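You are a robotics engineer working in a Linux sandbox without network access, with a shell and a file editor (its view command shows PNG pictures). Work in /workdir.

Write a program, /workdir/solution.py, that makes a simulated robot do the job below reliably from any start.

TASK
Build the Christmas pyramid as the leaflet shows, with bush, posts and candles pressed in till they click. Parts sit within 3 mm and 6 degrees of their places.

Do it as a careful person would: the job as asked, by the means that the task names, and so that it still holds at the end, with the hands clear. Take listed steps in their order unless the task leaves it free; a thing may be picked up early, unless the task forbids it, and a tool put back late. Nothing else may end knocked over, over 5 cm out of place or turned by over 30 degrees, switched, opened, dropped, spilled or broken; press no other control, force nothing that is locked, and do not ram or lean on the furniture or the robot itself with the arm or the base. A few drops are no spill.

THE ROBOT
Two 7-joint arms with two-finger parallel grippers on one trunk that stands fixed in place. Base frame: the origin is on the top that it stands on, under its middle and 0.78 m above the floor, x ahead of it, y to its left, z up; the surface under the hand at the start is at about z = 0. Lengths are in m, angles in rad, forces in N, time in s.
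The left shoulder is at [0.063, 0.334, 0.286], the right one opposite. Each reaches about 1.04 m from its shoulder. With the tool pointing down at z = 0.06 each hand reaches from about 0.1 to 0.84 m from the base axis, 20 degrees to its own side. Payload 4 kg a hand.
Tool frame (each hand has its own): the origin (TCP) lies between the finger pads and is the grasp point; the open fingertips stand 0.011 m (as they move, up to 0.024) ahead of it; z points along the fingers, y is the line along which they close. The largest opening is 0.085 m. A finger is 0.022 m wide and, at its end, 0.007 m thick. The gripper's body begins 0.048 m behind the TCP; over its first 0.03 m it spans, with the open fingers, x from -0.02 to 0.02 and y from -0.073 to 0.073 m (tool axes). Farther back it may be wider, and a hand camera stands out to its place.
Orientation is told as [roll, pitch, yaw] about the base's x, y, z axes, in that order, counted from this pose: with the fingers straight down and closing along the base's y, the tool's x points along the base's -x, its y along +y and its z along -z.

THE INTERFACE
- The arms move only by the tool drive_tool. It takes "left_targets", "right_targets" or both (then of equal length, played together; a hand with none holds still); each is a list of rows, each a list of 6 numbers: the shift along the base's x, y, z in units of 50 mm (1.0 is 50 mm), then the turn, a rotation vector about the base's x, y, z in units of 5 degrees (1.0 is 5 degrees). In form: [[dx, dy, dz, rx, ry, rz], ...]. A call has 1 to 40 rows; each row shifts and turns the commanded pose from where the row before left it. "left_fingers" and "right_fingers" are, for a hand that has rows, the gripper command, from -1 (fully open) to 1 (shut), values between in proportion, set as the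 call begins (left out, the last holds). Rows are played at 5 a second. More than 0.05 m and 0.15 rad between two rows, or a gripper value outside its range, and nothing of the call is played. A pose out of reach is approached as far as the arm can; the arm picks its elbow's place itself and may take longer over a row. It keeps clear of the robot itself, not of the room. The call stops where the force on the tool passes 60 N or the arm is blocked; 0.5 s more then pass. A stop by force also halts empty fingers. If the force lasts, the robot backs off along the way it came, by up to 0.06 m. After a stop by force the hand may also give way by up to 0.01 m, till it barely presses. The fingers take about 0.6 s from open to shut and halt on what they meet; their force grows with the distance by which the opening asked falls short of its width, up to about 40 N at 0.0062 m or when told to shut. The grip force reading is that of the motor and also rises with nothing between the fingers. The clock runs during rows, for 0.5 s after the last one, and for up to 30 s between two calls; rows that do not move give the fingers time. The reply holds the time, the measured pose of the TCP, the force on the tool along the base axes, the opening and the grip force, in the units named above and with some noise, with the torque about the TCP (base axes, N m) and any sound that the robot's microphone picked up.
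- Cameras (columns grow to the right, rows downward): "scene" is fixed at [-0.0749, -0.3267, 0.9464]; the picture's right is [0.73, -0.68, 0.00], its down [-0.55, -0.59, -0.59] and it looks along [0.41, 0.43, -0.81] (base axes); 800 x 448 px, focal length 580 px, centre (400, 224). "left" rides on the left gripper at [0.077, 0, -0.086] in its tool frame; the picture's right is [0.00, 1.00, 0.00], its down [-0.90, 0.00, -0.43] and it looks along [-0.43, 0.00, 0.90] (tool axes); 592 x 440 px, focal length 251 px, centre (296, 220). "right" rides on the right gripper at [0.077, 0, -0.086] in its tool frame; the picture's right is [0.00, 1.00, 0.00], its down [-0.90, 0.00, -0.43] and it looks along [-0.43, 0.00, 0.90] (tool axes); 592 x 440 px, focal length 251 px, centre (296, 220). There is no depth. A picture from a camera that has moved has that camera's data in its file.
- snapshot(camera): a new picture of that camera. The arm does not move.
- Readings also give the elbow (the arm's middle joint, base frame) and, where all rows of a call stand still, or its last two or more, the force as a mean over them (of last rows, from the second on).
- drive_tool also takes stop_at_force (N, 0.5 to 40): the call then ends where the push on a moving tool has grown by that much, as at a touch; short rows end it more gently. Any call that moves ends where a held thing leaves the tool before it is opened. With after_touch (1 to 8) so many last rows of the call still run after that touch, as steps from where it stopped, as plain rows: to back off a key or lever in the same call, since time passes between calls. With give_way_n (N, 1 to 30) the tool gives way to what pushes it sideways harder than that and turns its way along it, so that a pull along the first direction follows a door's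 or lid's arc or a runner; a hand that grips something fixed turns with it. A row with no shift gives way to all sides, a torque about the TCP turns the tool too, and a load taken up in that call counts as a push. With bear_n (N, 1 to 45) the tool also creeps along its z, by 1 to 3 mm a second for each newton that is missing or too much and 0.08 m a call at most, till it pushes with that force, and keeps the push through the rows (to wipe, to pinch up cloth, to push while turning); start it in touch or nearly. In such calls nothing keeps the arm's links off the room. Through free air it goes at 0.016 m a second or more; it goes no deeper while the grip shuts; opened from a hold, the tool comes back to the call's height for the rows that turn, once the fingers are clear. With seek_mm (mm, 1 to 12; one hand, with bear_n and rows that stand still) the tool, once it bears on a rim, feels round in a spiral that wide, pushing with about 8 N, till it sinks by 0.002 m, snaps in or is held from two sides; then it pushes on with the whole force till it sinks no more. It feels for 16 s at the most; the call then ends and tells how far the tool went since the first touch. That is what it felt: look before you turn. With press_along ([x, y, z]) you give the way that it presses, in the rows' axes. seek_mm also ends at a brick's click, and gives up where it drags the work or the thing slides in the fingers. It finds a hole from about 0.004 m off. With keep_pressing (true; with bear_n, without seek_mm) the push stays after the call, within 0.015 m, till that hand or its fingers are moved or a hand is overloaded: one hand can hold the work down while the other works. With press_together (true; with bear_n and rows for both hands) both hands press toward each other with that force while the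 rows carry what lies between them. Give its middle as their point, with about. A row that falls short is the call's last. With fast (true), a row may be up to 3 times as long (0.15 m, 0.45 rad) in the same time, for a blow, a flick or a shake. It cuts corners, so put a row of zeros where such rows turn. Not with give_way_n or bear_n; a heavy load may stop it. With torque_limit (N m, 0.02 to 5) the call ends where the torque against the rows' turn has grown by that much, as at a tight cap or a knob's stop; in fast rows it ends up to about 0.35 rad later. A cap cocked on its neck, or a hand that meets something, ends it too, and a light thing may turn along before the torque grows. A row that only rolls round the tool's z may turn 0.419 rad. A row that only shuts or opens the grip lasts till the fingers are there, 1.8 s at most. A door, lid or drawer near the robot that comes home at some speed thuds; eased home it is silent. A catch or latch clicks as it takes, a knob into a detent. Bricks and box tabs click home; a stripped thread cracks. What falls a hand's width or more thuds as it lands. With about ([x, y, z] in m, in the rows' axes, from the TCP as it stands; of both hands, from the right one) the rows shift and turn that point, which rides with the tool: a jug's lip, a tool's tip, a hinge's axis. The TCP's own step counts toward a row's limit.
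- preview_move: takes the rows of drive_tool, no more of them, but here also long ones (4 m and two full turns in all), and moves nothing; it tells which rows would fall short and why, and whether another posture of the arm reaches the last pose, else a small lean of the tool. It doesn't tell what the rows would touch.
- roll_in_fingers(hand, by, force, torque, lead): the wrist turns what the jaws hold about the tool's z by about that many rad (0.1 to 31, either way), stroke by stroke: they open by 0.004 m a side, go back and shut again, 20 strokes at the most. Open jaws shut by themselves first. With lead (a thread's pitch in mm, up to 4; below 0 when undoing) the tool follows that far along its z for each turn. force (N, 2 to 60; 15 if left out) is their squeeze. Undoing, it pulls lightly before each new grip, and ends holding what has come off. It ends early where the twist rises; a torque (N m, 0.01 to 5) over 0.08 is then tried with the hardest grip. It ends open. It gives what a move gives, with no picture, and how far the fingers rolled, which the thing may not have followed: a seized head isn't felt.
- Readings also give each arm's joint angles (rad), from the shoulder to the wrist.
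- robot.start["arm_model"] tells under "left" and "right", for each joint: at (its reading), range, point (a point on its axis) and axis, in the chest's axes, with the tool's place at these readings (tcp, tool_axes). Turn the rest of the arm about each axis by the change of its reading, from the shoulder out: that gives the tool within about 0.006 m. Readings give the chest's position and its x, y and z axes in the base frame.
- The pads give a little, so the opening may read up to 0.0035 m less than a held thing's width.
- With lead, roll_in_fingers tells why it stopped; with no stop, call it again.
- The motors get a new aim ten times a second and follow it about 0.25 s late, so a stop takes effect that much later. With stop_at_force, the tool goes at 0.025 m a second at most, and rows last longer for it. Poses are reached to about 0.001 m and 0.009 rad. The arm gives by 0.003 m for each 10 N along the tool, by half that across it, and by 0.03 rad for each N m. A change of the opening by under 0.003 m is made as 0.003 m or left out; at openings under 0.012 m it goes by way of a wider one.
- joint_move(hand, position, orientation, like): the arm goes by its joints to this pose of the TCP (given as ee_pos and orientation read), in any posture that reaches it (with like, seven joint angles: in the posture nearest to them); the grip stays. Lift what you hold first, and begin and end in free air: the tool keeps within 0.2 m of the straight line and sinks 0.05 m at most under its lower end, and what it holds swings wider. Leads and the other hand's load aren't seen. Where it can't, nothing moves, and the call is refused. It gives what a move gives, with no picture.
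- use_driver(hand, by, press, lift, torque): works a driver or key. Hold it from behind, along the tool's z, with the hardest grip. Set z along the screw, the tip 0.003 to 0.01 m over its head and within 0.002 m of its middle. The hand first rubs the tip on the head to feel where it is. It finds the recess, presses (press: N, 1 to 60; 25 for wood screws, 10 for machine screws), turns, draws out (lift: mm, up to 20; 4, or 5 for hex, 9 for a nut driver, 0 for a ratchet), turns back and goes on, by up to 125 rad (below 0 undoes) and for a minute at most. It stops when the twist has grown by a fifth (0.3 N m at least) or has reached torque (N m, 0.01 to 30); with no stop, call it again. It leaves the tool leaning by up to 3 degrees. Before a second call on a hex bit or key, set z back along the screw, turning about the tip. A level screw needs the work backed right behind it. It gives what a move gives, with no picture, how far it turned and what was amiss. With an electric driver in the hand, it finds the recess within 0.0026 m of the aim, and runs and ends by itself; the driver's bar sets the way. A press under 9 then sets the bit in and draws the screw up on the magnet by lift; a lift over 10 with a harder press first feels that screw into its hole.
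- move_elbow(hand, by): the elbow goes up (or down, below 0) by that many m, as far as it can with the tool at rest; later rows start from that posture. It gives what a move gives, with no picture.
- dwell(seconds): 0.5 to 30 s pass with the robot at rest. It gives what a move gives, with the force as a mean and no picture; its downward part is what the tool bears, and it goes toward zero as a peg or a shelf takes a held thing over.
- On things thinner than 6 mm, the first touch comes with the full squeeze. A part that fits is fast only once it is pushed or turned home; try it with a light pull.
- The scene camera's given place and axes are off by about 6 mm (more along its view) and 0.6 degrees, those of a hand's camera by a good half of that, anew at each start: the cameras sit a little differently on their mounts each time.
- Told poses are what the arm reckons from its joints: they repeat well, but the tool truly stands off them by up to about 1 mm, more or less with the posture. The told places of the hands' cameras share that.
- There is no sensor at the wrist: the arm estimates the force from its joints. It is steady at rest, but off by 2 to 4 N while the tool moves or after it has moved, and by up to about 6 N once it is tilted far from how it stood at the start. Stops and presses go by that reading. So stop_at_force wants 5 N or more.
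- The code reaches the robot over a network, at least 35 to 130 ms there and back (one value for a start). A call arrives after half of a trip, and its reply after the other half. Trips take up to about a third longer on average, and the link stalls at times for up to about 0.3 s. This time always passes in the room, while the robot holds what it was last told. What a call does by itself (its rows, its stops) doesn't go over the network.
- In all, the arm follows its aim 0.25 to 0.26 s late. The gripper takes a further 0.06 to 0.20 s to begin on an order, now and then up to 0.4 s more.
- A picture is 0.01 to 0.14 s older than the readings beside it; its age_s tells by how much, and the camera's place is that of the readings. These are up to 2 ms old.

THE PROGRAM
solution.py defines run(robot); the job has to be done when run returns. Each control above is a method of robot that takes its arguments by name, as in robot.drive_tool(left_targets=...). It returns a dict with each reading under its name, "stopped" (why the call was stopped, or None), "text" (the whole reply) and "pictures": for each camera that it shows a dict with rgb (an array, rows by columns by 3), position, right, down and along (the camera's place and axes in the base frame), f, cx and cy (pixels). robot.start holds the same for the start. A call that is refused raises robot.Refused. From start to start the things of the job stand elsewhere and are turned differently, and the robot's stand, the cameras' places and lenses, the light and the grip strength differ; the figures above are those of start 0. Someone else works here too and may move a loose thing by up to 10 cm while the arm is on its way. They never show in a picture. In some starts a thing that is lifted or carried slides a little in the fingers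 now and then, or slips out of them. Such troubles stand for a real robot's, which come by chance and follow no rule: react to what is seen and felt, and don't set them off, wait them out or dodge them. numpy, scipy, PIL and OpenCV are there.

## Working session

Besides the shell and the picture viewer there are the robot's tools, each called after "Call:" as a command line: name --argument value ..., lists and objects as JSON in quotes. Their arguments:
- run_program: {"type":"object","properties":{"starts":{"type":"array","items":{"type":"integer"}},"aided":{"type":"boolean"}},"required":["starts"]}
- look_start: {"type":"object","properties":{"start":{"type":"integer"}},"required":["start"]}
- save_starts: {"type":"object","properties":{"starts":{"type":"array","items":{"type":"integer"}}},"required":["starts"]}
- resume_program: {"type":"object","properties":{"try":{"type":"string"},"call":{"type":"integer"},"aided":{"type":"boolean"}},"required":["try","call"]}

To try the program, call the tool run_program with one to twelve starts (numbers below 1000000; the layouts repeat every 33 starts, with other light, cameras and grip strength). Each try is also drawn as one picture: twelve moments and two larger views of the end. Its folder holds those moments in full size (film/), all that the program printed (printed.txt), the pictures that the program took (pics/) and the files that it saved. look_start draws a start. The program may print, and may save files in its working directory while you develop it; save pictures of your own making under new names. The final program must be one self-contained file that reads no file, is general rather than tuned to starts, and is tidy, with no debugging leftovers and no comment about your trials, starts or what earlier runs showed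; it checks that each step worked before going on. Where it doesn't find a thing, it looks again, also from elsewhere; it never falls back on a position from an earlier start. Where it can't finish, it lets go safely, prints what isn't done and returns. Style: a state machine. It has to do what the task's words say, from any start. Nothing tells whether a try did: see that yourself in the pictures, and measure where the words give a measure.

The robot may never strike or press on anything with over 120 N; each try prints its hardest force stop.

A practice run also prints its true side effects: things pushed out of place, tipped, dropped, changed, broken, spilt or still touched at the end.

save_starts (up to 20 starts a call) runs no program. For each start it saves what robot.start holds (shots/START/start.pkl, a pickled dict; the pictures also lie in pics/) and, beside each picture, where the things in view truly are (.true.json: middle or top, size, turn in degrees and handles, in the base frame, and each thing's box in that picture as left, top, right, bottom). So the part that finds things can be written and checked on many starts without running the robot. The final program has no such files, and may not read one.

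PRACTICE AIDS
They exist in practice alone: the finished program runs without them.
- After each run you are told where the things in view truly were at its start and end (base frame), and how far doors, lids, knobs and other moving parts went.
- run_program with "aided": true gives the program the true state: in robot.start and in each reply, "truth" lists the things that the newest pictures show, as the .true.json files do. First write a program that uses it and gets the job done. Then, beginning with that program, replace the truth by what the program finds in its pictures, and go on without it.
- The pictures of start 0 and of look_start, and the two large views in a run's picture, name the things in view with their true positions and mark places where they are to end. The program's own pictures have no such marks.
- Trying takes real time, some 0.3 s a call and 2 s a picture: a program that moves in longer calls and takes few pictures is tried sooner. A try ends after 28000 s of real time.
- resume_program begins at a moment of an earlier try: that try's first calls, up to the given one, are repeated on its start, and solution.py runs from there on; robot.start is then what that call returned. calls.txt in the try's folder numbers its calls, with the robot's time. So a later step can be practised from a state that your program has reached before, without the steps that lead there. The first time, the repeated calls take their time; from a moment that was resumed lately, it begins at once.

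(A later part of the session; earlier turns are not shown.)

```bash
cd /workdir; cat src/60_hand.py src/65_world.py
```

```text
# ---------------------------------------------------------------- the arms

GIVE = 0.44 * MM    # by which an arm yields to each newton


class Failed(Exception):
    """Something did not go as planned; the state machine takes it from there."""


class NoWay(Failed):
    """A hand cannot get to a pose."""


class Link:
    """The robot, with its newest readings."""

    def __init__(self, robot):
        self.robot, self.readings = robot, dict(robot.start)
        self.clicked = False

    def call(self, control, **arguments):
        try:
            reply = getattr(self.robot, control)(**arguments)
        except self.robot.Refused as refusal:
            raise NoWay(f"{control} was refused: {refusal}") from refusal
        self.readings.update(reply)
        for sound in re.findall(r"snap|click|pop", str(reply.get("heard"))):
            self.clicked = sound != "pop"
        return reply


class Hand:
    """One arm with its gripper, its camera and the part that it holds."""

    def __init__(self, link, name):
        self.link, self.name, self.side = link, name, 1 if name == "left" else -1
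        self.arm = Kinematics(link.readings["arm_model"][name], np.array(link.readings["chest position"]))
        self.mount = Mount()
        self.load = self.grip = None

    def reading(self, key):
        return np.array(self.link.readings[f"{self.name}_{key}"], float)

    @property
    def tool(self):
        return pose(self.reading("ee_pos"), Rotation.from_euler("xyz", self.reading("orientation")).as_matrix() @ DOWN)

    @property
    def joints(self):
        return self.reading("joint angles")

    @property
    def opening(self):
        return float(self.reading("grip_width"))

    @property
    def held(self):
        """The pose of the part in the fingers."""
        return self.tool @ self.grip

    @property
    def has_lost_load(self):
        return self.load is not None and self.opening < 2 * MM

    def call(self, control, **arguments):
        reply = self.link.call(control, **arguments)
        if self.load:
            self.load.place = self.held
            if reply.get("stopped"):
                self.link.call("dwell", seconds=1.0)
            if self.has_lost_load:
                raise Failed(f"the {self.load.kind.name} slipped out")
        return reply

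    def drive(self, moves, **options):
        """Plays moves of a shift and a turn each, one in a row, and lets the arm settle."""
        rows = np.array([*moves, np.zeros(6)]) / np.repeat([0.05, 5 * DEG], 3)
        return self.call("drive_tool", **{f"{self.name}_targets": rows.tolist()}, **options)

    def step(self, shift, spin=(0, 0, 0), speed=0.12, **options):
        """Shifts and turns the tool in a straight line."""
        count = max(np.linalg.norm(shift) / (0.2 * speed), np.linalg.norm(spin) / 0.1)
        count = min(39, max(1, math.ceil(count)))
        return self.drive([np.r_[shift, spin] / count] * count, **options)

    def move(self, goal, speed=0.12, **options):
        for _ in range(2):
            stopped = self.step(*np.split(difference(self.tool, goal), 2), speed, **options)["stopped"]
            if stopped or gap(self.tool, goal)[0] < 1.5 * MM:
                break
        self.expect(goal)

    def follow(self, tools):
        """Passes through tool poses that lie close together."""
        self.drive([difference(a, b) for a, b in itertools.pairwise([self.tool, *tools])], stop_at_force=12)
        self.expect(tools[-1])

    def sink(self, direction, way, force=4.0):
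        """Feels forward in short strides until a force builds up or a click sounds, and leaves no push behind."""
        start, idle, clicked = self.tool[:3, 3], self.reading("wrist_force"), self.link.clicked
        asked = lag = 0.0
        while asked < way - 0.1 * MM and lag < force * GIVE and self.link.clicked == clicked:
            stride = min(4.5 * MM, way - asked)
            if self.step(stride * direction, speed=0.025)["stopped"]:
                raise Failed(f"the {self.name} hand was stopped")
            asked += stride
            lag = asked - (self.tool[:3, 3] - start) @ direction
            log('    sink', asked * 1000, 'lag', lag * 1000, self.reading('wrist_force') - idle, detail=True)  #dev
            if (idle - self.reading("wrist_force")) @ direction > force + 4:
                break
        if lag > 1.2 * MM:
            self.step(-(lag - 0.3 * MM) * direction, speed=0.05)

    def move_joints(self, goal, joints):
        self.call("joint_move", hand=self.name, position=goal[:3, 3].tolist(), like=joints.tolist(),
                  orientation=Rotation.from_matrix(goal[:3, :3] @ DOWN).as_euler("xyz").tolist())
        self.expect(goal)

    def expect(self, goal):
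        distance, angle = gap(self.tool, goal)
        if distance > 4 * MM or angle > 2.5 * DEG:
            raise NoWay(f"the {self.name} hand ended {distance / MM:.0f} mm and {angle / DEG:.0f} degrees short")

    def shut(self):
        self.drive([np.zeros(6)] * 2, **{f"{self.name}_fingers": 1.0})

    def open(self, opening):
        for _ in range(2):
            self.drive([np.zeros(6)] * 2, **{f"{self.name}_fingers": float(np.clip(1 - 2 * opening / WIDEST, -1, 1))})
            if abs(self.opening - opening) < 3.5 * MM:
                return
        raise Failed(f"the {self.name} fingers are blocked")

    def look(self):
        picture = self.call("snapshot", camera=self.name)["pictures"][self.name]
        return View(picture, self.mount, self.tool, self.opening)


# ---------------------------------------------------------------- what stands where

@dataclass(eq=False)
class Thing:
    kind: Kind
    place: np.ndarray
    parent: object = None       # the thing that it has been fitted to
    seat: int = None
    fast: bool = False          # it has clicked
    doubted: bool = False       # fitted, but not seen in its seat

    @property
    def body(self):
        return self.kind.shape, self.place

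    @property
    def middle(self):
        return carry(self.place, self.kind.shape.middle)


def block(x0, x1, y0, y1, height):
    """A keep-out zone on the table; sizes in m."""
    return Shape([Prism("pad", np.array(rect(x0, x1, y0, y1)) / MM, -50, height / MM)], 200), pose()


def segment_distance(points, a, b):
    share = np.clip((points - a) @ (b - a) / ((b - a) @ (b - a)), 0, 1)
    return np.linalg.norm(points - a - np.outer(share, b - a), axis=1)


def nearness(shape, place, bodies, far=0.025):
    """How near a shape comes to some bodies, up to `far`."""
    back, points = inverse(place), carry(place, shape.sparse)
    low, high = points.min(0) - far, points.max(0) + far
    middles = np.array([where[:3, :3] @ other.middle + where[:3, 3] for other, where in bodies]).reshape(-1, 3)
    for (other, where), distance in zip(bodies, shape.distance(carry(back, middles))):
        if distance - other.radius < far:
            skin = carry(where, other.skin)
            skin = skin[((skin > low) & (skin < high)).all(1)]
            if len(skin):
                far = min(far, shape.distance(carry(back, skin)).min())
    return far


class World:
    """The parts, and the zones that the hands keep out of."""

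    def __init__(self, hands):
        self.hands, self.things, self.stands = hands, [], []
        self.mat = None
        self.zones = [block(-0.2, 1.0, -0.9, 0.9, 0.19), block(0.58, 1.0, -0.5, 0.5, 0.28)]

    def furnish(self, mat):
        """Replaces the blanket zones by the leaflet behind the mat and the clutter beside it."""
        self.mat = mat
        corners = carry(mat[1], mat[0].solids[0].outline)
        (_, right, _), (back, _, _) = corners.min(0), corners.max(0)
        leaflet = Shape([Prism("pad", [(0, -50), (300, -50), (300, 275), (150, 275), (0, 10)], -185, 185,
                               pose(rotation=np.array([X, Z, -Y]).T))], 200)
        self.zones = [(leaflet, pose((back, self.first(FOOT).place[1, 3], 0))),
                      block(0.44, 0.9, right - 0.6, right - 0.025, 0.075), block(0.1, 0.9, right - 0.6, right - 0.13, 0.16),
                      block(0.1, 0.44, right - 0.6, right - 0.035, 0.055)]

    def all(self, kind):
        return [t for t in self.things if t.kind is kind]

    def first(self, kind):
        return next(iter(self.all(kind)), None)

    def fitted(self, kind):
        return [t for t in self.all(kind) if t.parent]

    def loose(self, kind):
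        return [t for t in self.all(kind) if not t.parent]

    def missing(self, kind):
        return kind.count - sum(not t.doubted for t in self.all(kind))

    def bodies(self, *skipped):
        return [t.body for t in self.things if t not in skipped] + self.stands

    def add(self, kind, place):
        """Notes a loose part; if all of its kind were counted, it is one that has left its seat."""
        if len(self.all(kind)) == kind.count:
            self.remove(next(t for t in self.all(kind) if t.doubted))
        self.things.append(Thing(kind, place))

    def remove(self, thing):
        for child in [t for t in self.things if t.parent is thing]:
            self.remove(child)
        self.things.remove(thing)

    def shift(self, thing, place):
        """Moves a thing together with all that has been fitted to it."""
        for child in self.things:
            if child.parent is thing:
                self.shift(child, place @ inverse(thing.place) @ child.place)
        thing.place = place

    def floor(self, point):
        """The height of what a loose part would lie on."""
        slab, place = self.mat
        if math.dist(point[:2], self.first(FOOT).place[:2, 3]) < 0.1:
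            return place[2, 3] + 20 * MM
        return place[2, 3] if slab.distance(carry(inverse(place), [(point[0], point[1], 0)]))[0] < 0 else 0.0

    def height(self, shape, place):
        """How far a shape stays over the table and the mat."""
        points = carry(place, shape.sparse)
        if self.mat is None or points[:, 2].min() > 0.04:
            return points[:, 2].min()
        return min(points[:, 2].min(), self.mat[0].distance(carry(inverse(self.mat[1]), points)).min())

    def robot_room(self, shape, place, hand):
        """How near a shape comes to the trunk and the other arm, which are taken as ample capsules."""
        links = [(0 * Z, 0.13 * Z, 0.075), (0.13 * Z, 0.9 * Z - 0.07 * X, 0.045)]
        for other in self.hands:
            shoulder = other.arm.shoulder
            links.append((level(shoulder), shoulder, 0.062))
            if other is not hand:
                elbow, wrist, tool = other.arm.forward(other.joints)
                links += [(shoulder, elbow, 0.08), (elbow, wrist, 0.08), (wrist, tool[:3, 3], 0.11)]
        points = carry(place, shape.sparse)
        return min(segment_distance(points, a, b).min() - radius for a, b, radius in links)

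    def zone_room(self, points):
        return np.min([zone.distance(carry(inverse(where), points)) for zone, where in self.zones], 0)

    def clearance(self, shape, place, hand, skipped=None):
        """How near a shape comes to the things and the zones; negative too where it touches the robot."""
        robot = self.robot_room(shape, place, hand)
        if robot < 0:
            return robot
        return min(nearness(shape, place, self.bodies(skipped)), self.zone_room(carry(place, shape.sparse)).min())

    def forearm_room(self, hand, joints):
        elbow, wrist, _ = hand.arm.forward(joints)
        if min(elbow[2], wrist[2]) > 0.36:
            return math.inf
        spine = np.linspace(elbow, wrist, 12)
        return min(shape.distance(carry(inverse(where), spine)).min() for shape, where in self.zones + self.bodies()) - 0.06

    def room(self, hand, tool):
        """The least distance of a hand and its load, at this tool pose, from anything."""
        bodies = [(hand_shape(half_mm(hand.opening)), tool)]
        if hand.load:
            bodies.append((hand.load.kind.shape, tool @ hand.grip))
        return min(min(self.clearance(*body, hand, hand.load), self.height(*body)) for body in bodies)

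    def passable(self, hand, start, goal, margin):
        """Whether a straight move keeps a margin, or at least the room that it starts with."""
        distance, angle = gap(start, goal)
        room = self.room(hand, start)
        margin, share = min(margin, room - 0.5 * MM), 0.0
        while share < 1 and room > margin:
            share = min(1.0, share + max(room, 8 * MM) / max(distance + 0.15 * angle, MM))
            room = self.room(hand, between(start, goal, share))
        return room > margin

    def way_out(self, thing):
        """How far a part has to go straight up to come clear of the things round it."""
        for rise in np.arange(0.02, 0.2, 0.005):
            if nearness(thing.kind.shape, shifted(thing.place, rise * Z), self.bodies(thing)) > 4 * MM:
                return rise + 5 * MM
        return 0.025


# ---------------------------------------------------------------- getting about

def routes(world, hand, goal):
    """Clear ways to a tool pose: up as little as needed, across by the joints, and down."""

    def ends(tool, like):
        below = tool
        for rise in (0, 0.03, 0.06, 0.1, 0.15, 0.21, 0.28):
            raised = shifted(tool, rise * Z)
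            joints = hand.arm.nearest(raised, like)
            if joints is None or rise and not world.passable(hand, below, raised, 1 * MM):
                return
            if world.room(hand, raised) > 0.02:
                yield rise, raised, joints
            below = raised

    pairs = itertools.product(ends(hand.tool, hand.joints), ends(goal, hand.arm.best(goal)[0]))
    for (rise, lifted, first), (_, over, last) in sorted(pairs, key=lambda pair: pair[0][0] + pair[1][0]):
        first = first if rise else hand.joints
        path = [first + share * (last - first) for share in steps(max(abs(last - first).max(), 4 * gap(lifted, over)[0]), 0.08)]
        tools = [hand.arm.forward(joints)[2] for joints in path]
        if (min(tool[2, 3] for tool in tools) > min(lifted[2, 3], over[2, 3]) - 0.035
                and all(world.room(hand, tool) > 0.02 for tool in tools)
                and all(world.forearm_room(hand, joints) > 0.01 for joints in path)):
            yield lifted, over, last


def travel(world, hand, goal):
    """Takes a hand to a tool pose by the first route that the robot accepts."""
    for lifted, over, joints in itertools.islice(routes(world, hand, goal), 3):
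        if lifted[2, 3] > hand.tool[2, 3] + 5 * MM:
            hand.move(lifted)
        try:
            hand.move_joints(over, joints)
        except NoWay:
            if gap(hand.tool, lifted)[0] > 6 * MM:
                raise
            continue
        if over[2, 3] > goal[2, 3] + 5 * MM:
            hand.move(goal)
        return
    raise NoWay(f"the {hand.name} hand has no clear way")


def go(world, hand, goal):
    """Moves a hand straight to a pose close by; else it travels there, if need be by way of open air."""
    distance, angle = gap(hand.tool, goal)
    joints = hand.arm.nearest(goal, hand.joints)
    if distance < 0.2 and angle < 0.3 and joints is not None and world.passable(hand, hand.tool, goal, 4 * MM):
        hand.move(goal)
        return
    try:
        travel(world, hand, goal)
    except NoWay as trouble:
        log('detour', trouble)  #dev
        via = pose((0.42, 0.2 * hand.side, 0.38), tool_turn(math.pi))
        for way in (Z, unit(level(via[:3, 3] - hand.tool[:3, 3]))):
            freer = shifted(hand.tool, 0.07 * way)
            if hand.arm.nearest(freer, hand.joints) is not None and world.passable(hand, hand.tool, freer, 4 * MM):
                hand.move(freer)
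        travel(world, hand, via)
        travel(world, hand, goal)


# ---------------------------------------------------------------- where to look from

def facing(point, rotation, distance):
    """The tool pose at which the camera has a point well in view."""
    return pose(point - rotation @ (LENS[:3, 3] + distance * unit((-0.17, 0, 1))), rotation)


def ring(world, hand, point, distance):
    """Tool poses that show a point from many sides."""
    heading, tools = math.pi + 0.5 * math.atan2(*(point - hand.arm.shoulder)[1::-1]), []
    for yaw, pitch, roll in ((70, 0, 0), (40, 18, 0), (20, 0, 25), (0, -12, 0), (-20, 0, -22), (-50, 15, 0), (-80, 0, 0)):
        rotation = tool_turn(heading + hand.side * yaw * DEG, pitch * DEG, hand.side * roll * DEG)
        choices = (facing(point, rotation, distance + extra) for extra in (0, 0.04, 0.08))
        tools += itertools.islice((t for t in choices if hand.arm.best(t)[1] < 2 and world.room(hand, t) > 0.02), 1)
    return tools


def sees(hand, tool, points, blockers):
    """The share of the points that a hand's camera would have in plain view."""
    camera = tool @ LENS
    seen = carry(inverse(camera), points)
    plain = (abs(seen[:, 0]) < 1.0 * seen[:, 2]) & (abs(seen[:, 1]) < 0.78 * seen[:, 2])
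    bodies = [(jaws_shape(half_mm(hand.opening)), tool), *blockers]
    if hand.load:
        bodies.append((hand.load.kind.shape, tool @ hand.grip))
    for shape, place in bodies:
        back = inverse(place)
        if segment_distance(carry(place, [shape.middle]), camera[:3, 3], points.mean(0))[0] < shape.radius + 0.02:
            plain &= ~shape.hides(carry(back, points), carry(back, camera[:3, 3]))
    return plain.mean()


def viewpoints(world, hand, base, point, skipped, count):
    """Tool poses near a base pose that show a point from directions as different as may be."""
    points, blockers = point + 8 * MM * circle(6), world.bodies(hand.load, *skipped)
    like, choices = hand.arm.best(base)[0], []
    for rise, reach, way in itertools.product((0.02, 0.06, 0.11), (0.05, 0.09), circle(8)):
        tool = shifted(base, rise * Z + reach * way)
        share = sees(hand, tool, points, blockers)
        if share > 0.6 and hand.arm.nearest(tool, like) is not None and world.room(hand, tool) > 0.012:
            eye = carry(tool, LENS[:3, 3]) - point
            choices.append((tool, unit(eye), share - 2.5 * np.linalg.norm(eye)))
    chosen, directions = [], [unit(carry(base, LENS[:3, 3]) - point)] if count == 1 else []
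    while choices and len(chosen) < count:
        tool, direction, _ = choices.pop(int(np.argmax(
            [merit + 1.5 * min([0.6] + [np.linalg.norm(look - d) for d in directions]) for _, look, merit in choices])))
        chosen.append(tool)
        directions.append(direction)
    return chosen
```

```bash
cd /workdir; cat src/70_plan.py src/75_measure.py
```

```text
# ---------------------------------------------------------------- the leaflet's steps, and ways to grip

@dataclass
class Step:
    kind: Kind
    parent: Kind
    seats: list         # poses in the parent's frame
    depth: float        # the way from the first touch to the seat
    clicks: bool = False
    droop: float = 0.0  # by which the part sags in its seat once it is let go

    def resting(self, parent, number):
        return parent.place @ self.seats[number] @ pose(rotation=turn(Y * self.droop))


def seat(x, y, z, yaw=0.0):
    return pose(np.array([x, y, z]) * MM, turn(Z * yaw))


SHOULDER, TIP = 152.5 * MM, 176 * MM    # heights on the spindle
STEPS = {step.kind: step for step in (
    Step(BUSH, FOOT, [seat(0, 0, 20)], 8 * MM, clicks=True),
    Step(SPINDLE, FOOT, [seat(0, 0, 23)], 20 * MM),
    Step(TURNTABLE, SPINDLE, [seat(0, 0, 25, math.pi)], 151 * MM),
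    Step(SPRUCE, TURNTABLE, [seat(*at, 6) for at in SPRUCE_RINGS], 6 * MM),
    Step(POST, FOOT, [seat(*at, 20) for at in POST_SOCKETS], 10 * MM, clicks=True),
    Step(BEAM, FOOT, [seat(0, 0, 152, math.pi / 2)], 47 * MM),
    Step(CANDLE, FOOT, [seat(*at, 20) for at in CANDLE_CUPS], 11 * MM, clicks=True),
    Step(HUB, SPINDLE, [pose(SHOULDER * Z)], TIP - SHOULDER),
    Step(VANE, HUB, [shifted(frame, 6 * MM * Z) for frame in VANE_SOCKETS], 12 * MM, droop=4.7 * DEG))}
THREADED = (TURNTABLE, BEAM, HUB)   # these go over the spindle


@dataclass(eq=False)
class Grasp:
    tool: np.ndarray    # in the part's frame
    point: np.ndarray
    width: float
    cost: float


def pinch(point, width, reach, pitches, cost=0.0, yaws=(0,), roll=0):
    """Grasps on a point of a part, with the fingertips `reach` mm beyond it."""
    point, grasps = np.array(point) * MM, []
    for yaw, pitch in itertools.product(yaws, pitches):
        rotation = turn(X * roll * DEG) @ tool_turn(yaw * DEG, pitch * DEG)
        tool = pose(point + (reach * MM - fingertip(width * MM)) * rotation[:, 2], rotation)
        grasps.append(Grasp(tool, point, width * MM, cost + abs(pitch) / 30))
    return grasps


SLANTS = (0, 12, -12, 25, -25, 40, -40, 55, -55)
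GRASPS = {
    BUSH: pinch((0, 0, 17), 19.8, 6, (0,)) + pinch((0, 0, 19), 19.8, 3, SLANTS[1:], 0.5),
    SPINDLE: pinch((0, 0, 120), 7.1, 15, SLANTS),
    TURNTABLE: pinch((0, 0, 21), 20, 4, (50, 58, -42), yaws=(0, 60)) + pinch((0, 0, 20), 20, 9, (0,), yaws=(0, 30, 60, 90)),
    SPRUCE: pinch((0, 0, 26), 22.4, 7, SLANTS),
    POST: pinch((0, 0, 100), 15, 15, (0,)) + pinch((0, 0, 105), 15, 8, SLANTS[1:], 0.5),
    BEAM: pinch((0, 0, 7), 26, 4, (0,)) + pinch((0, 0, 7), 26, 1.5, (0, 12, -12), 0.5)
    + pinch((30, 0, 7), 26, 4, (0,), 0.8, (0, 180)) + pinch((0, 0, 9), 26, 1.5, SLANTS[3:7], 0.5),
    CANDLE: pinch((0, 0, 45), 13.2, 15, (0,)) + pinch((0, 0, 48), 13.2, 6, SLANTS[1:], 0.5),
    HUB: pinch((0, 0, 28), 17.2, 7, (0,), yaws=(0, 30)) + pinch((0, 0, 30), 17.2, 4, SLANTS[1:5], 0.5),
    VANE: pinch((14, 0, 18.5), 7.9, 4, SLANTS[:5]) + pinch((14, 0, 18.5), 7.9, 1.5, SLANTS[:7], 0.4)
    + pinch((14, 0, 18.5), 7.9, 4, SLANTS[:5], 0.7, (180,)) + pinch((14, 0, 18.5), 7.9, 1.5, SLANTS[:7], 1.1, (180,))
    + pinch((19, 0, 18.5), 11.1, 3, SLANTS[:5], 0, (0, 180), 90) + pinch((19, 0, 18.5), 7.9, 3, SLANTS[:5], 0, (0, 180), 180),
}


# ---------------------------------------------------------------- choosing a hand, a grasp and where they go

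BACK = 0.05         # how far from a part a hand comes in and draws off


@dataclass(eq=False)
class Site:
    """A place where a thing is or could be put."""
    thing: Thing
    place: np.ndarray
    rise: float = 0.025     # how far straight up the hand has to be free
    seat: int = None
    cost: float = 0.0


@dataclass(order=True)
class Stance:
    """One way for a hand to stand at a site; its opening and its way off are set once it has been judged."""
    cost: float
    site: Site = field(compare=False)
    place: np.ndarray = field(compare=False)
    tool: np.ndarray = field(compare=False)
    opening: float = field(compare=False, default=None)
    away: np.ndarray = field(compare=False, default=None)


@dataclass
class Plan:
    hand: Hand
    grasp: Grasp
    take: Stance
    put: Stance


def likenesses(kind, place):
    return [place @ spin for spin in kind.turns()]


class Stances:
    """The stances for one hand and grasp, cheapest first, each judged only when its turn comes."""

    def __init__(self, planner, hand, grasp, sites):
        self.planner, self.world, self.hand, self.grasp, self.sites = planner, planner.world, hand, grasp, sites
        self.queue = None

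    @property
    def bound(self):
        return 0.0 if self.queue is None else self.queue[0].cost if self.queue else math.inf

    @property
    def best(self):
        return self.queue[0] if self.queue and self.queue[0].away is not None else None

    def advance(self):
        if self.queue is None:
            self.queue = sorted(self.reachable())
            return
        stance = heapq.heappop(self.queue)
        choice = min(self.ways_in(stance), key=lambda way: way[0], default=None)
        if choice:
            stance.cost, stance.opening, stance.away = stance.cost + choice[0], *choice[1:]
            heapq.heappush(self.queue, stance)

    def cheapest(self):
        while self.bound < math.inf and not self.best:
            self.advance()
        return self.best

    def reachable(self):
        for site in self.sites:
            for place in likenesses(site.thing.kind, site.place):
                tool = place @ self.grasp.tool
                if tool[2, 2] < -0.35 and self.world.height(jaws_shape(half_mm(self.grasp.width)), tool) > 1.2 * MM:
                    joints, cost = self.hand.arm.best(tool)
                    if cost < 8:
                        cost += site.cost + 0.1 * abs(joints - self.hand.joints).max() + 0.8 * (1 + tool[2, 2])
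                        yield Stance(cost + self.planner.distrust(self.hand, tool), site, place, tool)

    def room(self, stance, opening, offsets):
        shape, least = hand_shape(half_mm(opening)), math.inf
        for offset in offsets:
            tool = shifted(stance.tool, offset)
            least = min(least, self.world.clearance(shape, tool, self.hand, stance.site.thing))
            if least < 1.5 * MM or self.world.height(shape, tool) < 1.2 * MM:
                return 0.0
        return least

    def clears_part(self, stance, opening, away):
        shape, part = hand_shape(half_mm(opening)), [(stance.site.thing.kind.shape, stance.place)]
        return all(nearness(shape, shifted(stance.tool, d * away), part) > 0.8 * MM for d in (0, 0.006, 0.013, 0.022, 0.035))

    def ways_in(self, stance):
        """The openings and directions that have room at a stance, each with what its nearness to things costs."""
        tool, arm, rise = stance.tool, self.hand.arm, stance.site.rise
        least = self.room(stance, self.grasp.width, [s * Z for s in (0, rise, *np.arange(0.012, rise, 0.025), rise + 0.03)])
        joints = arm.best(tool)[0]
        if not least or self.world.forearm_room(self.hand, joints) < 0.01:
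            return
        if any(arm.nearest(shifted(tool, by), joints) is None for by in (-BACK * tool[:3, 2], (rise + 0.05) * Z)):
            return
        robot = min(self.world.robot_room(hand_shape(20), shifted(tool, up * Z), self.hand) for up in (0, 0.1))
        if robot < 4 * MM:
            return
        for slack in (8 * MM, 5 * MM, 3 * MM) if self.grasp.width else (0.0,):
            opening = self.grasp.width + 2 * slack
            for away in (Z, -tool[:3, 2]) if tool[2, 2] > -0.99 else (-tool[:3, 2],):
                room = min(least, self.room(stance, opening, [d * away for d in (0, 0.015, 0.03, BACK)]))
                if room and self.clears_part(stance, opening, away):
                    cost = 3 * max(0.0, 1 - room / 0.012) ** 2 + 1.5 * max(0.0, 1 - robot / 0.05) + 60 * (8 * MM - slack)
                    yield cost, opening, away
                    if room >= min(least, 0.008):
                        return


class Planner:
    """Finds ways to move parts; it grows wary of stances that went wrong."""

    def __init__(self, world):
        self.world, self.failures = world, []

    def distrust(self, hand, tool):
        return 2.0 * sum(other is hand and bool(np.less(gap(tool, failed), (0.025, 0.35)).all())
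                         for other, failed in self.failures)

    def seats(self, thing):
        step = STEPS[thing.kind]
        taken = [t.seat for t in self.world.fitted(thing.kind)]
        return [Site(thing, self.world.first(step.parent).place @ place, step.depth + 0.01, number)
                for number, place in enumerate(step.seats) if number not in taken]

    def spare_sites(self, thing):
        """Free places on the mat at which a part can be set down to be gripped anew."""
        world, kind = self.world, thing.kind
        slab, place = world.mat
        half = slab.solids[0].outline.max(0) - 0.04
        spots = carry(place, list(itertools.product(np.arange(-half[0], half[0], 0.02), np.arange(-half[1], half[1], 0.02), [0])))
        cloud = np.concatenate([carry(where, shape.sparse) for shape, where in world.bodies(thing)])
        room = np.array([(np.linalg.norm(level(cloud - spot), axis=1) - 0.3 * cloud[:, 2]).min() for spot in spots])
        room = np.minimum(room, np.minimum(world.zone_room(spots) - 0.04, 0.12)) - 0.3 * np.maximum(0, 0.24 - spots[:, 0])
        sites = []
        for _ in range(5):
            spot, cost = spots[room.argmax()], 10 * (0.12 - room.max())
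            room[np.linalg.norm(spots - spot, axis=1) < 0.08] = -1
            for rank, (roll, pitch) in enumerate(kind.spare_rests):
                for yaw in (0,) if (roll, pitch) == (0, 0) and not kind.folds else steps(8, 1) * 2 * math.pi / max(kind.folds, 1):
                    lying = laid(kind.shape, rest_turn(yaw, roll, pitch), spot)
                    if nearness(kind.shape, lying, world.bodies(thing)) > 0.012:
                        sites.append(Site(thing, lying, cost=cost + 2 * rank))
        return sites

    def move(self, takes, puts, active, limit=12.0):
        """The cheapest plan that takes a part from one of some sites to one of some others."""
        ways = [(grasp.cost + 0.7 * (hand is not active), Stances(self, hand, grasp, takes), Stances(self, hand, grasp, puts))
                for grasp in GRASPS[takes[0].thing.kind] for hand in self.world.hands]
        while True:
            cost, take, put = min(((c + t.bound + p.bound, t, p) for c, t, p in ways), key=lambda way: way[0])
            if cost > limit:
                return None
            if take.best and put.best:
                log('cost', cost, take.best.cost, put.best.cost, detail=True)  #dev
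                return Plan(take.hand, take.grasp, take.best, put.best)
            (take if not take.best and (put.best or take.bound <= put.bound) else put).advance()

    def next_move(self, things, active):
        """A plan that fits one of these loose parts, or else sets one down where it can be gripped better."""
        takes = [Site(thing, thing.place, self.world.way_out(thing)) for thing in things]
        plan = self.move(takes, [site for thing in things[:1] for site in self.seats(thing)], active)
        for take in takes if not plan else ():
            spare = self.spare_sites(take.thing)
            for _ in range(6):
                plan = spare and self.move([take], spare, active, 16.0)
                if not plan:
                    break
                if self.move([plan.put.site], self.seats(take.thing), plan.hand):
                    return plan
                spare.remove(plan.put.site)
            plan = None
        return plan

    def stance(self, hand, grasp, sites):
        return Stances(self, hand, grasp, sites).cheapest()


# ---------------------------------------------------------------- keeping track of the parts

FOUND = 0.42    # the score from which a fit is believed


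def around(point, reach):
    return point[0] - reach, point[0] + reach, point[1] - reach, point[1] + reach


def best_fit(fits):
    return max(fits, key=lambda fit: fit.score)


def occluders(world, thing):
    """What may hide a thing; a part in the fingers moves with the camera."""
    holders = [hand for hand in world.hands if hand.load and hand.load is not thing]
    return world.bodies(thing, *(h.load for h in holders)) + [(h.load.kind.shape, h.grip, True) for h in holders]


def fit_grip(world, hand, view, grip, point):
    """The held part's pose in the fingers, and whether it has slid from an earlier grip."""
    shape, others, start = hand.load.kind.shape, occluders(world, hand.load), view.tool @ grip
    axes, pivot = view.tool[:3, :3], carry(start, point)

    def fit_from(place, loose, **options):
        spread = (loose * MM, 0.5 * MM, (loose - 0.5) * MM, 0.7 * DEG, 1.5 * loose * DEG, 0.7 * DEG)
        return refine(shape, place, [view], spread, others, axes=axes, pivot=point, **options)

    notch = min(6 * DEG, 5 * MM / np.linalg.norm(shape.sparse - point, axis=1).max())
    slides = [nudge(start, np.r_[axes @ (x * MM, 0, z * MM), axes[:, 1] * k * notch], pivot)
              for x, z in ((0, 0), (0, 3.5), (0, 7), (0, 11), (0, -4), (4, 2), (-4, 2))
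              for k in (0, 1, -1, 2.2, -2.2, 3.7, -3.7, 5.5, -5.5)]
    rough = sorted((fit_from(place, 2, slacks=(3, 2, 1.5)) for place in slides), key=lambda fit: -fit.score)
    kept, slid = fit_from(start, 1), best_fit(fit_from(fit.place, 1.5) for fit in rough[:4])
    log('grip', kept.score, kept.count, eul(inverse(view.tool) @ kept.place @ inverse(grip)), 'slid', slid.score, eul(inverse(view.tool) @ slid.place @ inverse(grip)), truth_of(hand.link, Thing(hand.load.kind, kept.place)), detail=slid.score < kept.score + 0.04)  #dev
    return (slid, True) if slid.score > kept.score + 0.04 else (kept, False)


def track_foot(world, views):
    foot = world.first(FOOT)
    fit = refine(FOOT.shape, foot.place, views, [2 * MM] * 2 + [0.7 * MM] + [0.05 * DEG] * 2 + [1.5 * DEG], occluders(world, foot))
    log('foot', fit.score, fit.count, eul(fit.place), detail=fit.score > 0.55)  #dev
    if fit.count < 100:
        return
    if fit.score < FOUND:
        fit = best_fit([fit, *search(FOOT, views, around(foot.middle, 0.15), lambda _: foot.place[2, 3])])
    if fit.score > FOUND:
        world.shift(foot, min(likenesses(FOOT, fit.place), key=lambda place: gap(place, foot.place)[1]))


def track_spindle(world, views):
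    """Finds how the spindle leans in its bush; tells whether it was seen."""
    spindle, pivot = world.first(SPINDLE), 0.01 * Z
    upright, others = STEPS[SPINDLE].resting(spindle.parent, 0), occluders(world, spindle)
    starts = [nudge(upright, np.r_[0, 0, 0, lean * DEG], carry(upright, pivot)) for lean in [0 * X, *0.8 * circle(6)]]
    fits = [refine(SPINDLE.shape, start, views, [0.3 * MM] * 3 + [0.5 * DEG] * 2 + [0.01 * DEG], others, pivot=pivot)
            for start in starts]
    fit = max(fits, key=lambda fit: fit.score - 0.02 * (lean_of(fit.place) / DEG) ** 2)
    seen = fit.score > 0.35 and lean_of(fit.place) < 2.5 * DEG
    log('spindle', fit.score, fit.count, eul(fit.place), truth_of(world.hands[0].link, Thing(SPINDLE, fit.place)), detail=fit.score > 0.5)  #dev
    for v in views: show('spindle', v, [(SPINDLE.shape, fit.place)], others, carry(fit.place, 0.16 * Z))  #dev
    if seen:
        world.shift(spindle, fit.place)
    return seen


def track_rotor(world, rotor, views):
    """Finds how the turntable or the hub has turned and tipped; tells whether it was seen."""
    kind, others, period = rotor.kind, occluders(world, rotor), 2 * math.pi / rotor.kind.folds
    centre = STEPS[SPINDLE].resting(world.first(FOOT), 0) @ STEPS[kind].seats[0]
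    spread = [1 * MM] * 2 + [0.6 * MM] + [1.2 * DEG] * 2 + [8 * DEG]
    starts = [pose(centre[:3, 3], turn(Z * (yaw_of(rotor.place) + angle))) for angle in (steps(period, 9 * DEG) - 0.5) * period]
    fit = best_fit(refine(kind.shape, start, views, spread, others) for start in [rotor.place, *starts])
    log(kind.name, fit.score, fit.count, eul(fit.place), truth_of(world.hands[0].link, Thing(kind, fit.place)), detail=fit.score > 0.55 and gap(fit.place, rotor.place)[1] < 3 * DEG)  #dev
    if fit.score < FOUND or fit.count < 60:
        return False
    place = min(likenesses(kind, fit.place), key=lambda p: gap(p, rotor.place)[1])
    riders = [t for t in world.things if t.parent is rotor and not t.doubted]
    if gap(place, rotor.place)[1] > 6 * DEG and 0 < len(riders) < kind.folds:
        solid = world.bodies(*riders, *(hand.load for hand in world.hands))
        place = max(likenesses(kind, place), key=lambda p: sum(
            refine(t.kind.shape, p @ inverse(rotor.place) @ t.place, views, [1 * MM] * 3 + [2 * DEG] * 3, solid).score
            for t in riders))
    world.shift(rotor, place)
    return True


def in_seat(world, thing, views):
    """Whether the views show a fitted part in its seat; None where they show too little of it."""
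    kind, step = thing.kind, STEPS[thing.kind]
    rest = step.resting(thing.parent, thing.seat)
    if kind in (TURNTABLE, HUB):
        track_rotor(world, thing, views)
        rest = spun_like(rest, thing.place)
    lean = 0.6 * DEG if kind is SPINDLE else 2 * DEG
    fit = refine(kind.shape, rest, views, [1.2 * MM] * 3 + [lean] * 2 + [2.5 * DEG], occluders(world, thing), pivot=0 * Z)
    distance, angle = gap(rest, fit.place)
    good = fit.score > FOUND and distance < 3.5 * MM and angle < 6 * DEG
    log('seat?', kind.name, thing.seat, good, fit.score, fit.count, eul(inverse(rest) @ fit.place), truth_of(world.hands[0].link, Thing(kind, fit.place)), detail=good and fit.score > 0.52)  #dev
    for v in views[:1 if good else 3]: show('seat', v, [(kind.shape, fit.place)], occluders(world, thing))  #dev
    if fit.count < 30:
        return None
    if good and kind not in (SPINDLE, TURNTABLE, HUB) and not thing.fast:
        thing.place = fit.place
    return good


def stuck(world, thing, views):
    """The best fit for a part that stands above its seat."""
    step = STEPS[thing.kind]
    rest = spun_like(step.resting(thing.parent, thing.seat), thing.place)
    return best_fit(refine(thing.kind.shape, shifted(rest, rise * Z), views, [3 * MM] * 3 + [8 * DEG] * 3, occluders(world, thing))
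                    for rise in np.arange(4 * MM, step.depth + 3 * MM, 4 * MM))


def review_fitted(world, views):
    """Doubts the fitted parts that are not seen in their seats, and frees those that are seen beside them."""
    track_foot(world, views)
    for thing in [t for kind in STEPS for t in world.fitted(kind)]:
        near = nearest_views(views, thing.middle, 5)
        verdict = in_seat(world, thing, near) if near and thing in world.things and not thing.fast else None
        if verdict is not None:
            thing.doubted = not verdict
        if verdict is False:
            fit = stuck(world, thing, near)
            log('stuck?', fit.score, eul(fit.place))  #dev
            if fit.score > 0.55 and not np.less(gap(fit.place, thing.place), (3.5 * MM, 8 * DEG)).all():
                world.remove(thing)
                world.add(thing.kind, fit.place)


def review_loose(world, things, views):
    """Corrects the poses of loose parts that the views show well, and forgets those that are gone."""
    for thing in things:
        near = nearest_views(views, thing.middle, 4)
        if len(near) >= 2:
            fit = locate(thing.kind, thing.place, near, world.floor, occluders(world, thing))
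            if fit.count > 60 and fit.score > 0.55:
                thing.place = fit.place
            elif fit.count > 100 and fit.score < 0.25 and thing.kind is not VANE_HOLDER:
                log('gone', thing.kind.name, fit.score, fit.count, eul(thing.place))  #dev
                world.remove(thing)


def find_missing(world, views, box, mirages):
    """Adds the missing parts that the views show; gives the places of matches too poor to be believed."""
    leads = []
    for kind in (TURNTABLE, HUB, BEAM, POST, SPINDLE, CANDLE, SPRUCE, VANE, BUSH, VANE_HOLDER):
        for model in (stood(kind), kind) if kind in STANDS else (kind,):
            wanted, doubted = world.missing(kind), [t for t in world.all(kind) if t.doubted]
            if not wanted:
                break
            fits = search(model, views, box, world.floor, world.bodies(*doubted), wanted)
            log('found', kind.name, [f.score for f in fits[:wanted + 1]], [eul(f.place).round().astype(int).tolist() for f in fits[:wanted]] if kind is not VANE_HOLDER else '')  #dev
            fits = [fit for fit in fits if sum(other is kind and gap(fit.place, place)[0] < 0.015 for other, place in mirages) < 2
                    and not any(overlap(kind.shape, fit.place, *t.body) for t in doubted)]
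            for fit in fits[:wanted]:
                if fit.score > FOUND + 0.08 * bool(doubted):
                    world.add(kind, fit.place)
                    if model is not kind:
                        world.stands.append((Shape([STANDS[kind]]), fit.place))
                elif kind is not VANE_HOLDER:
                    leads.append(fit)
    return [fit.place[:3, 3] for fit in sorted(leads, key=lambda fit: -fit.score) if fit.score > 0.3]
```

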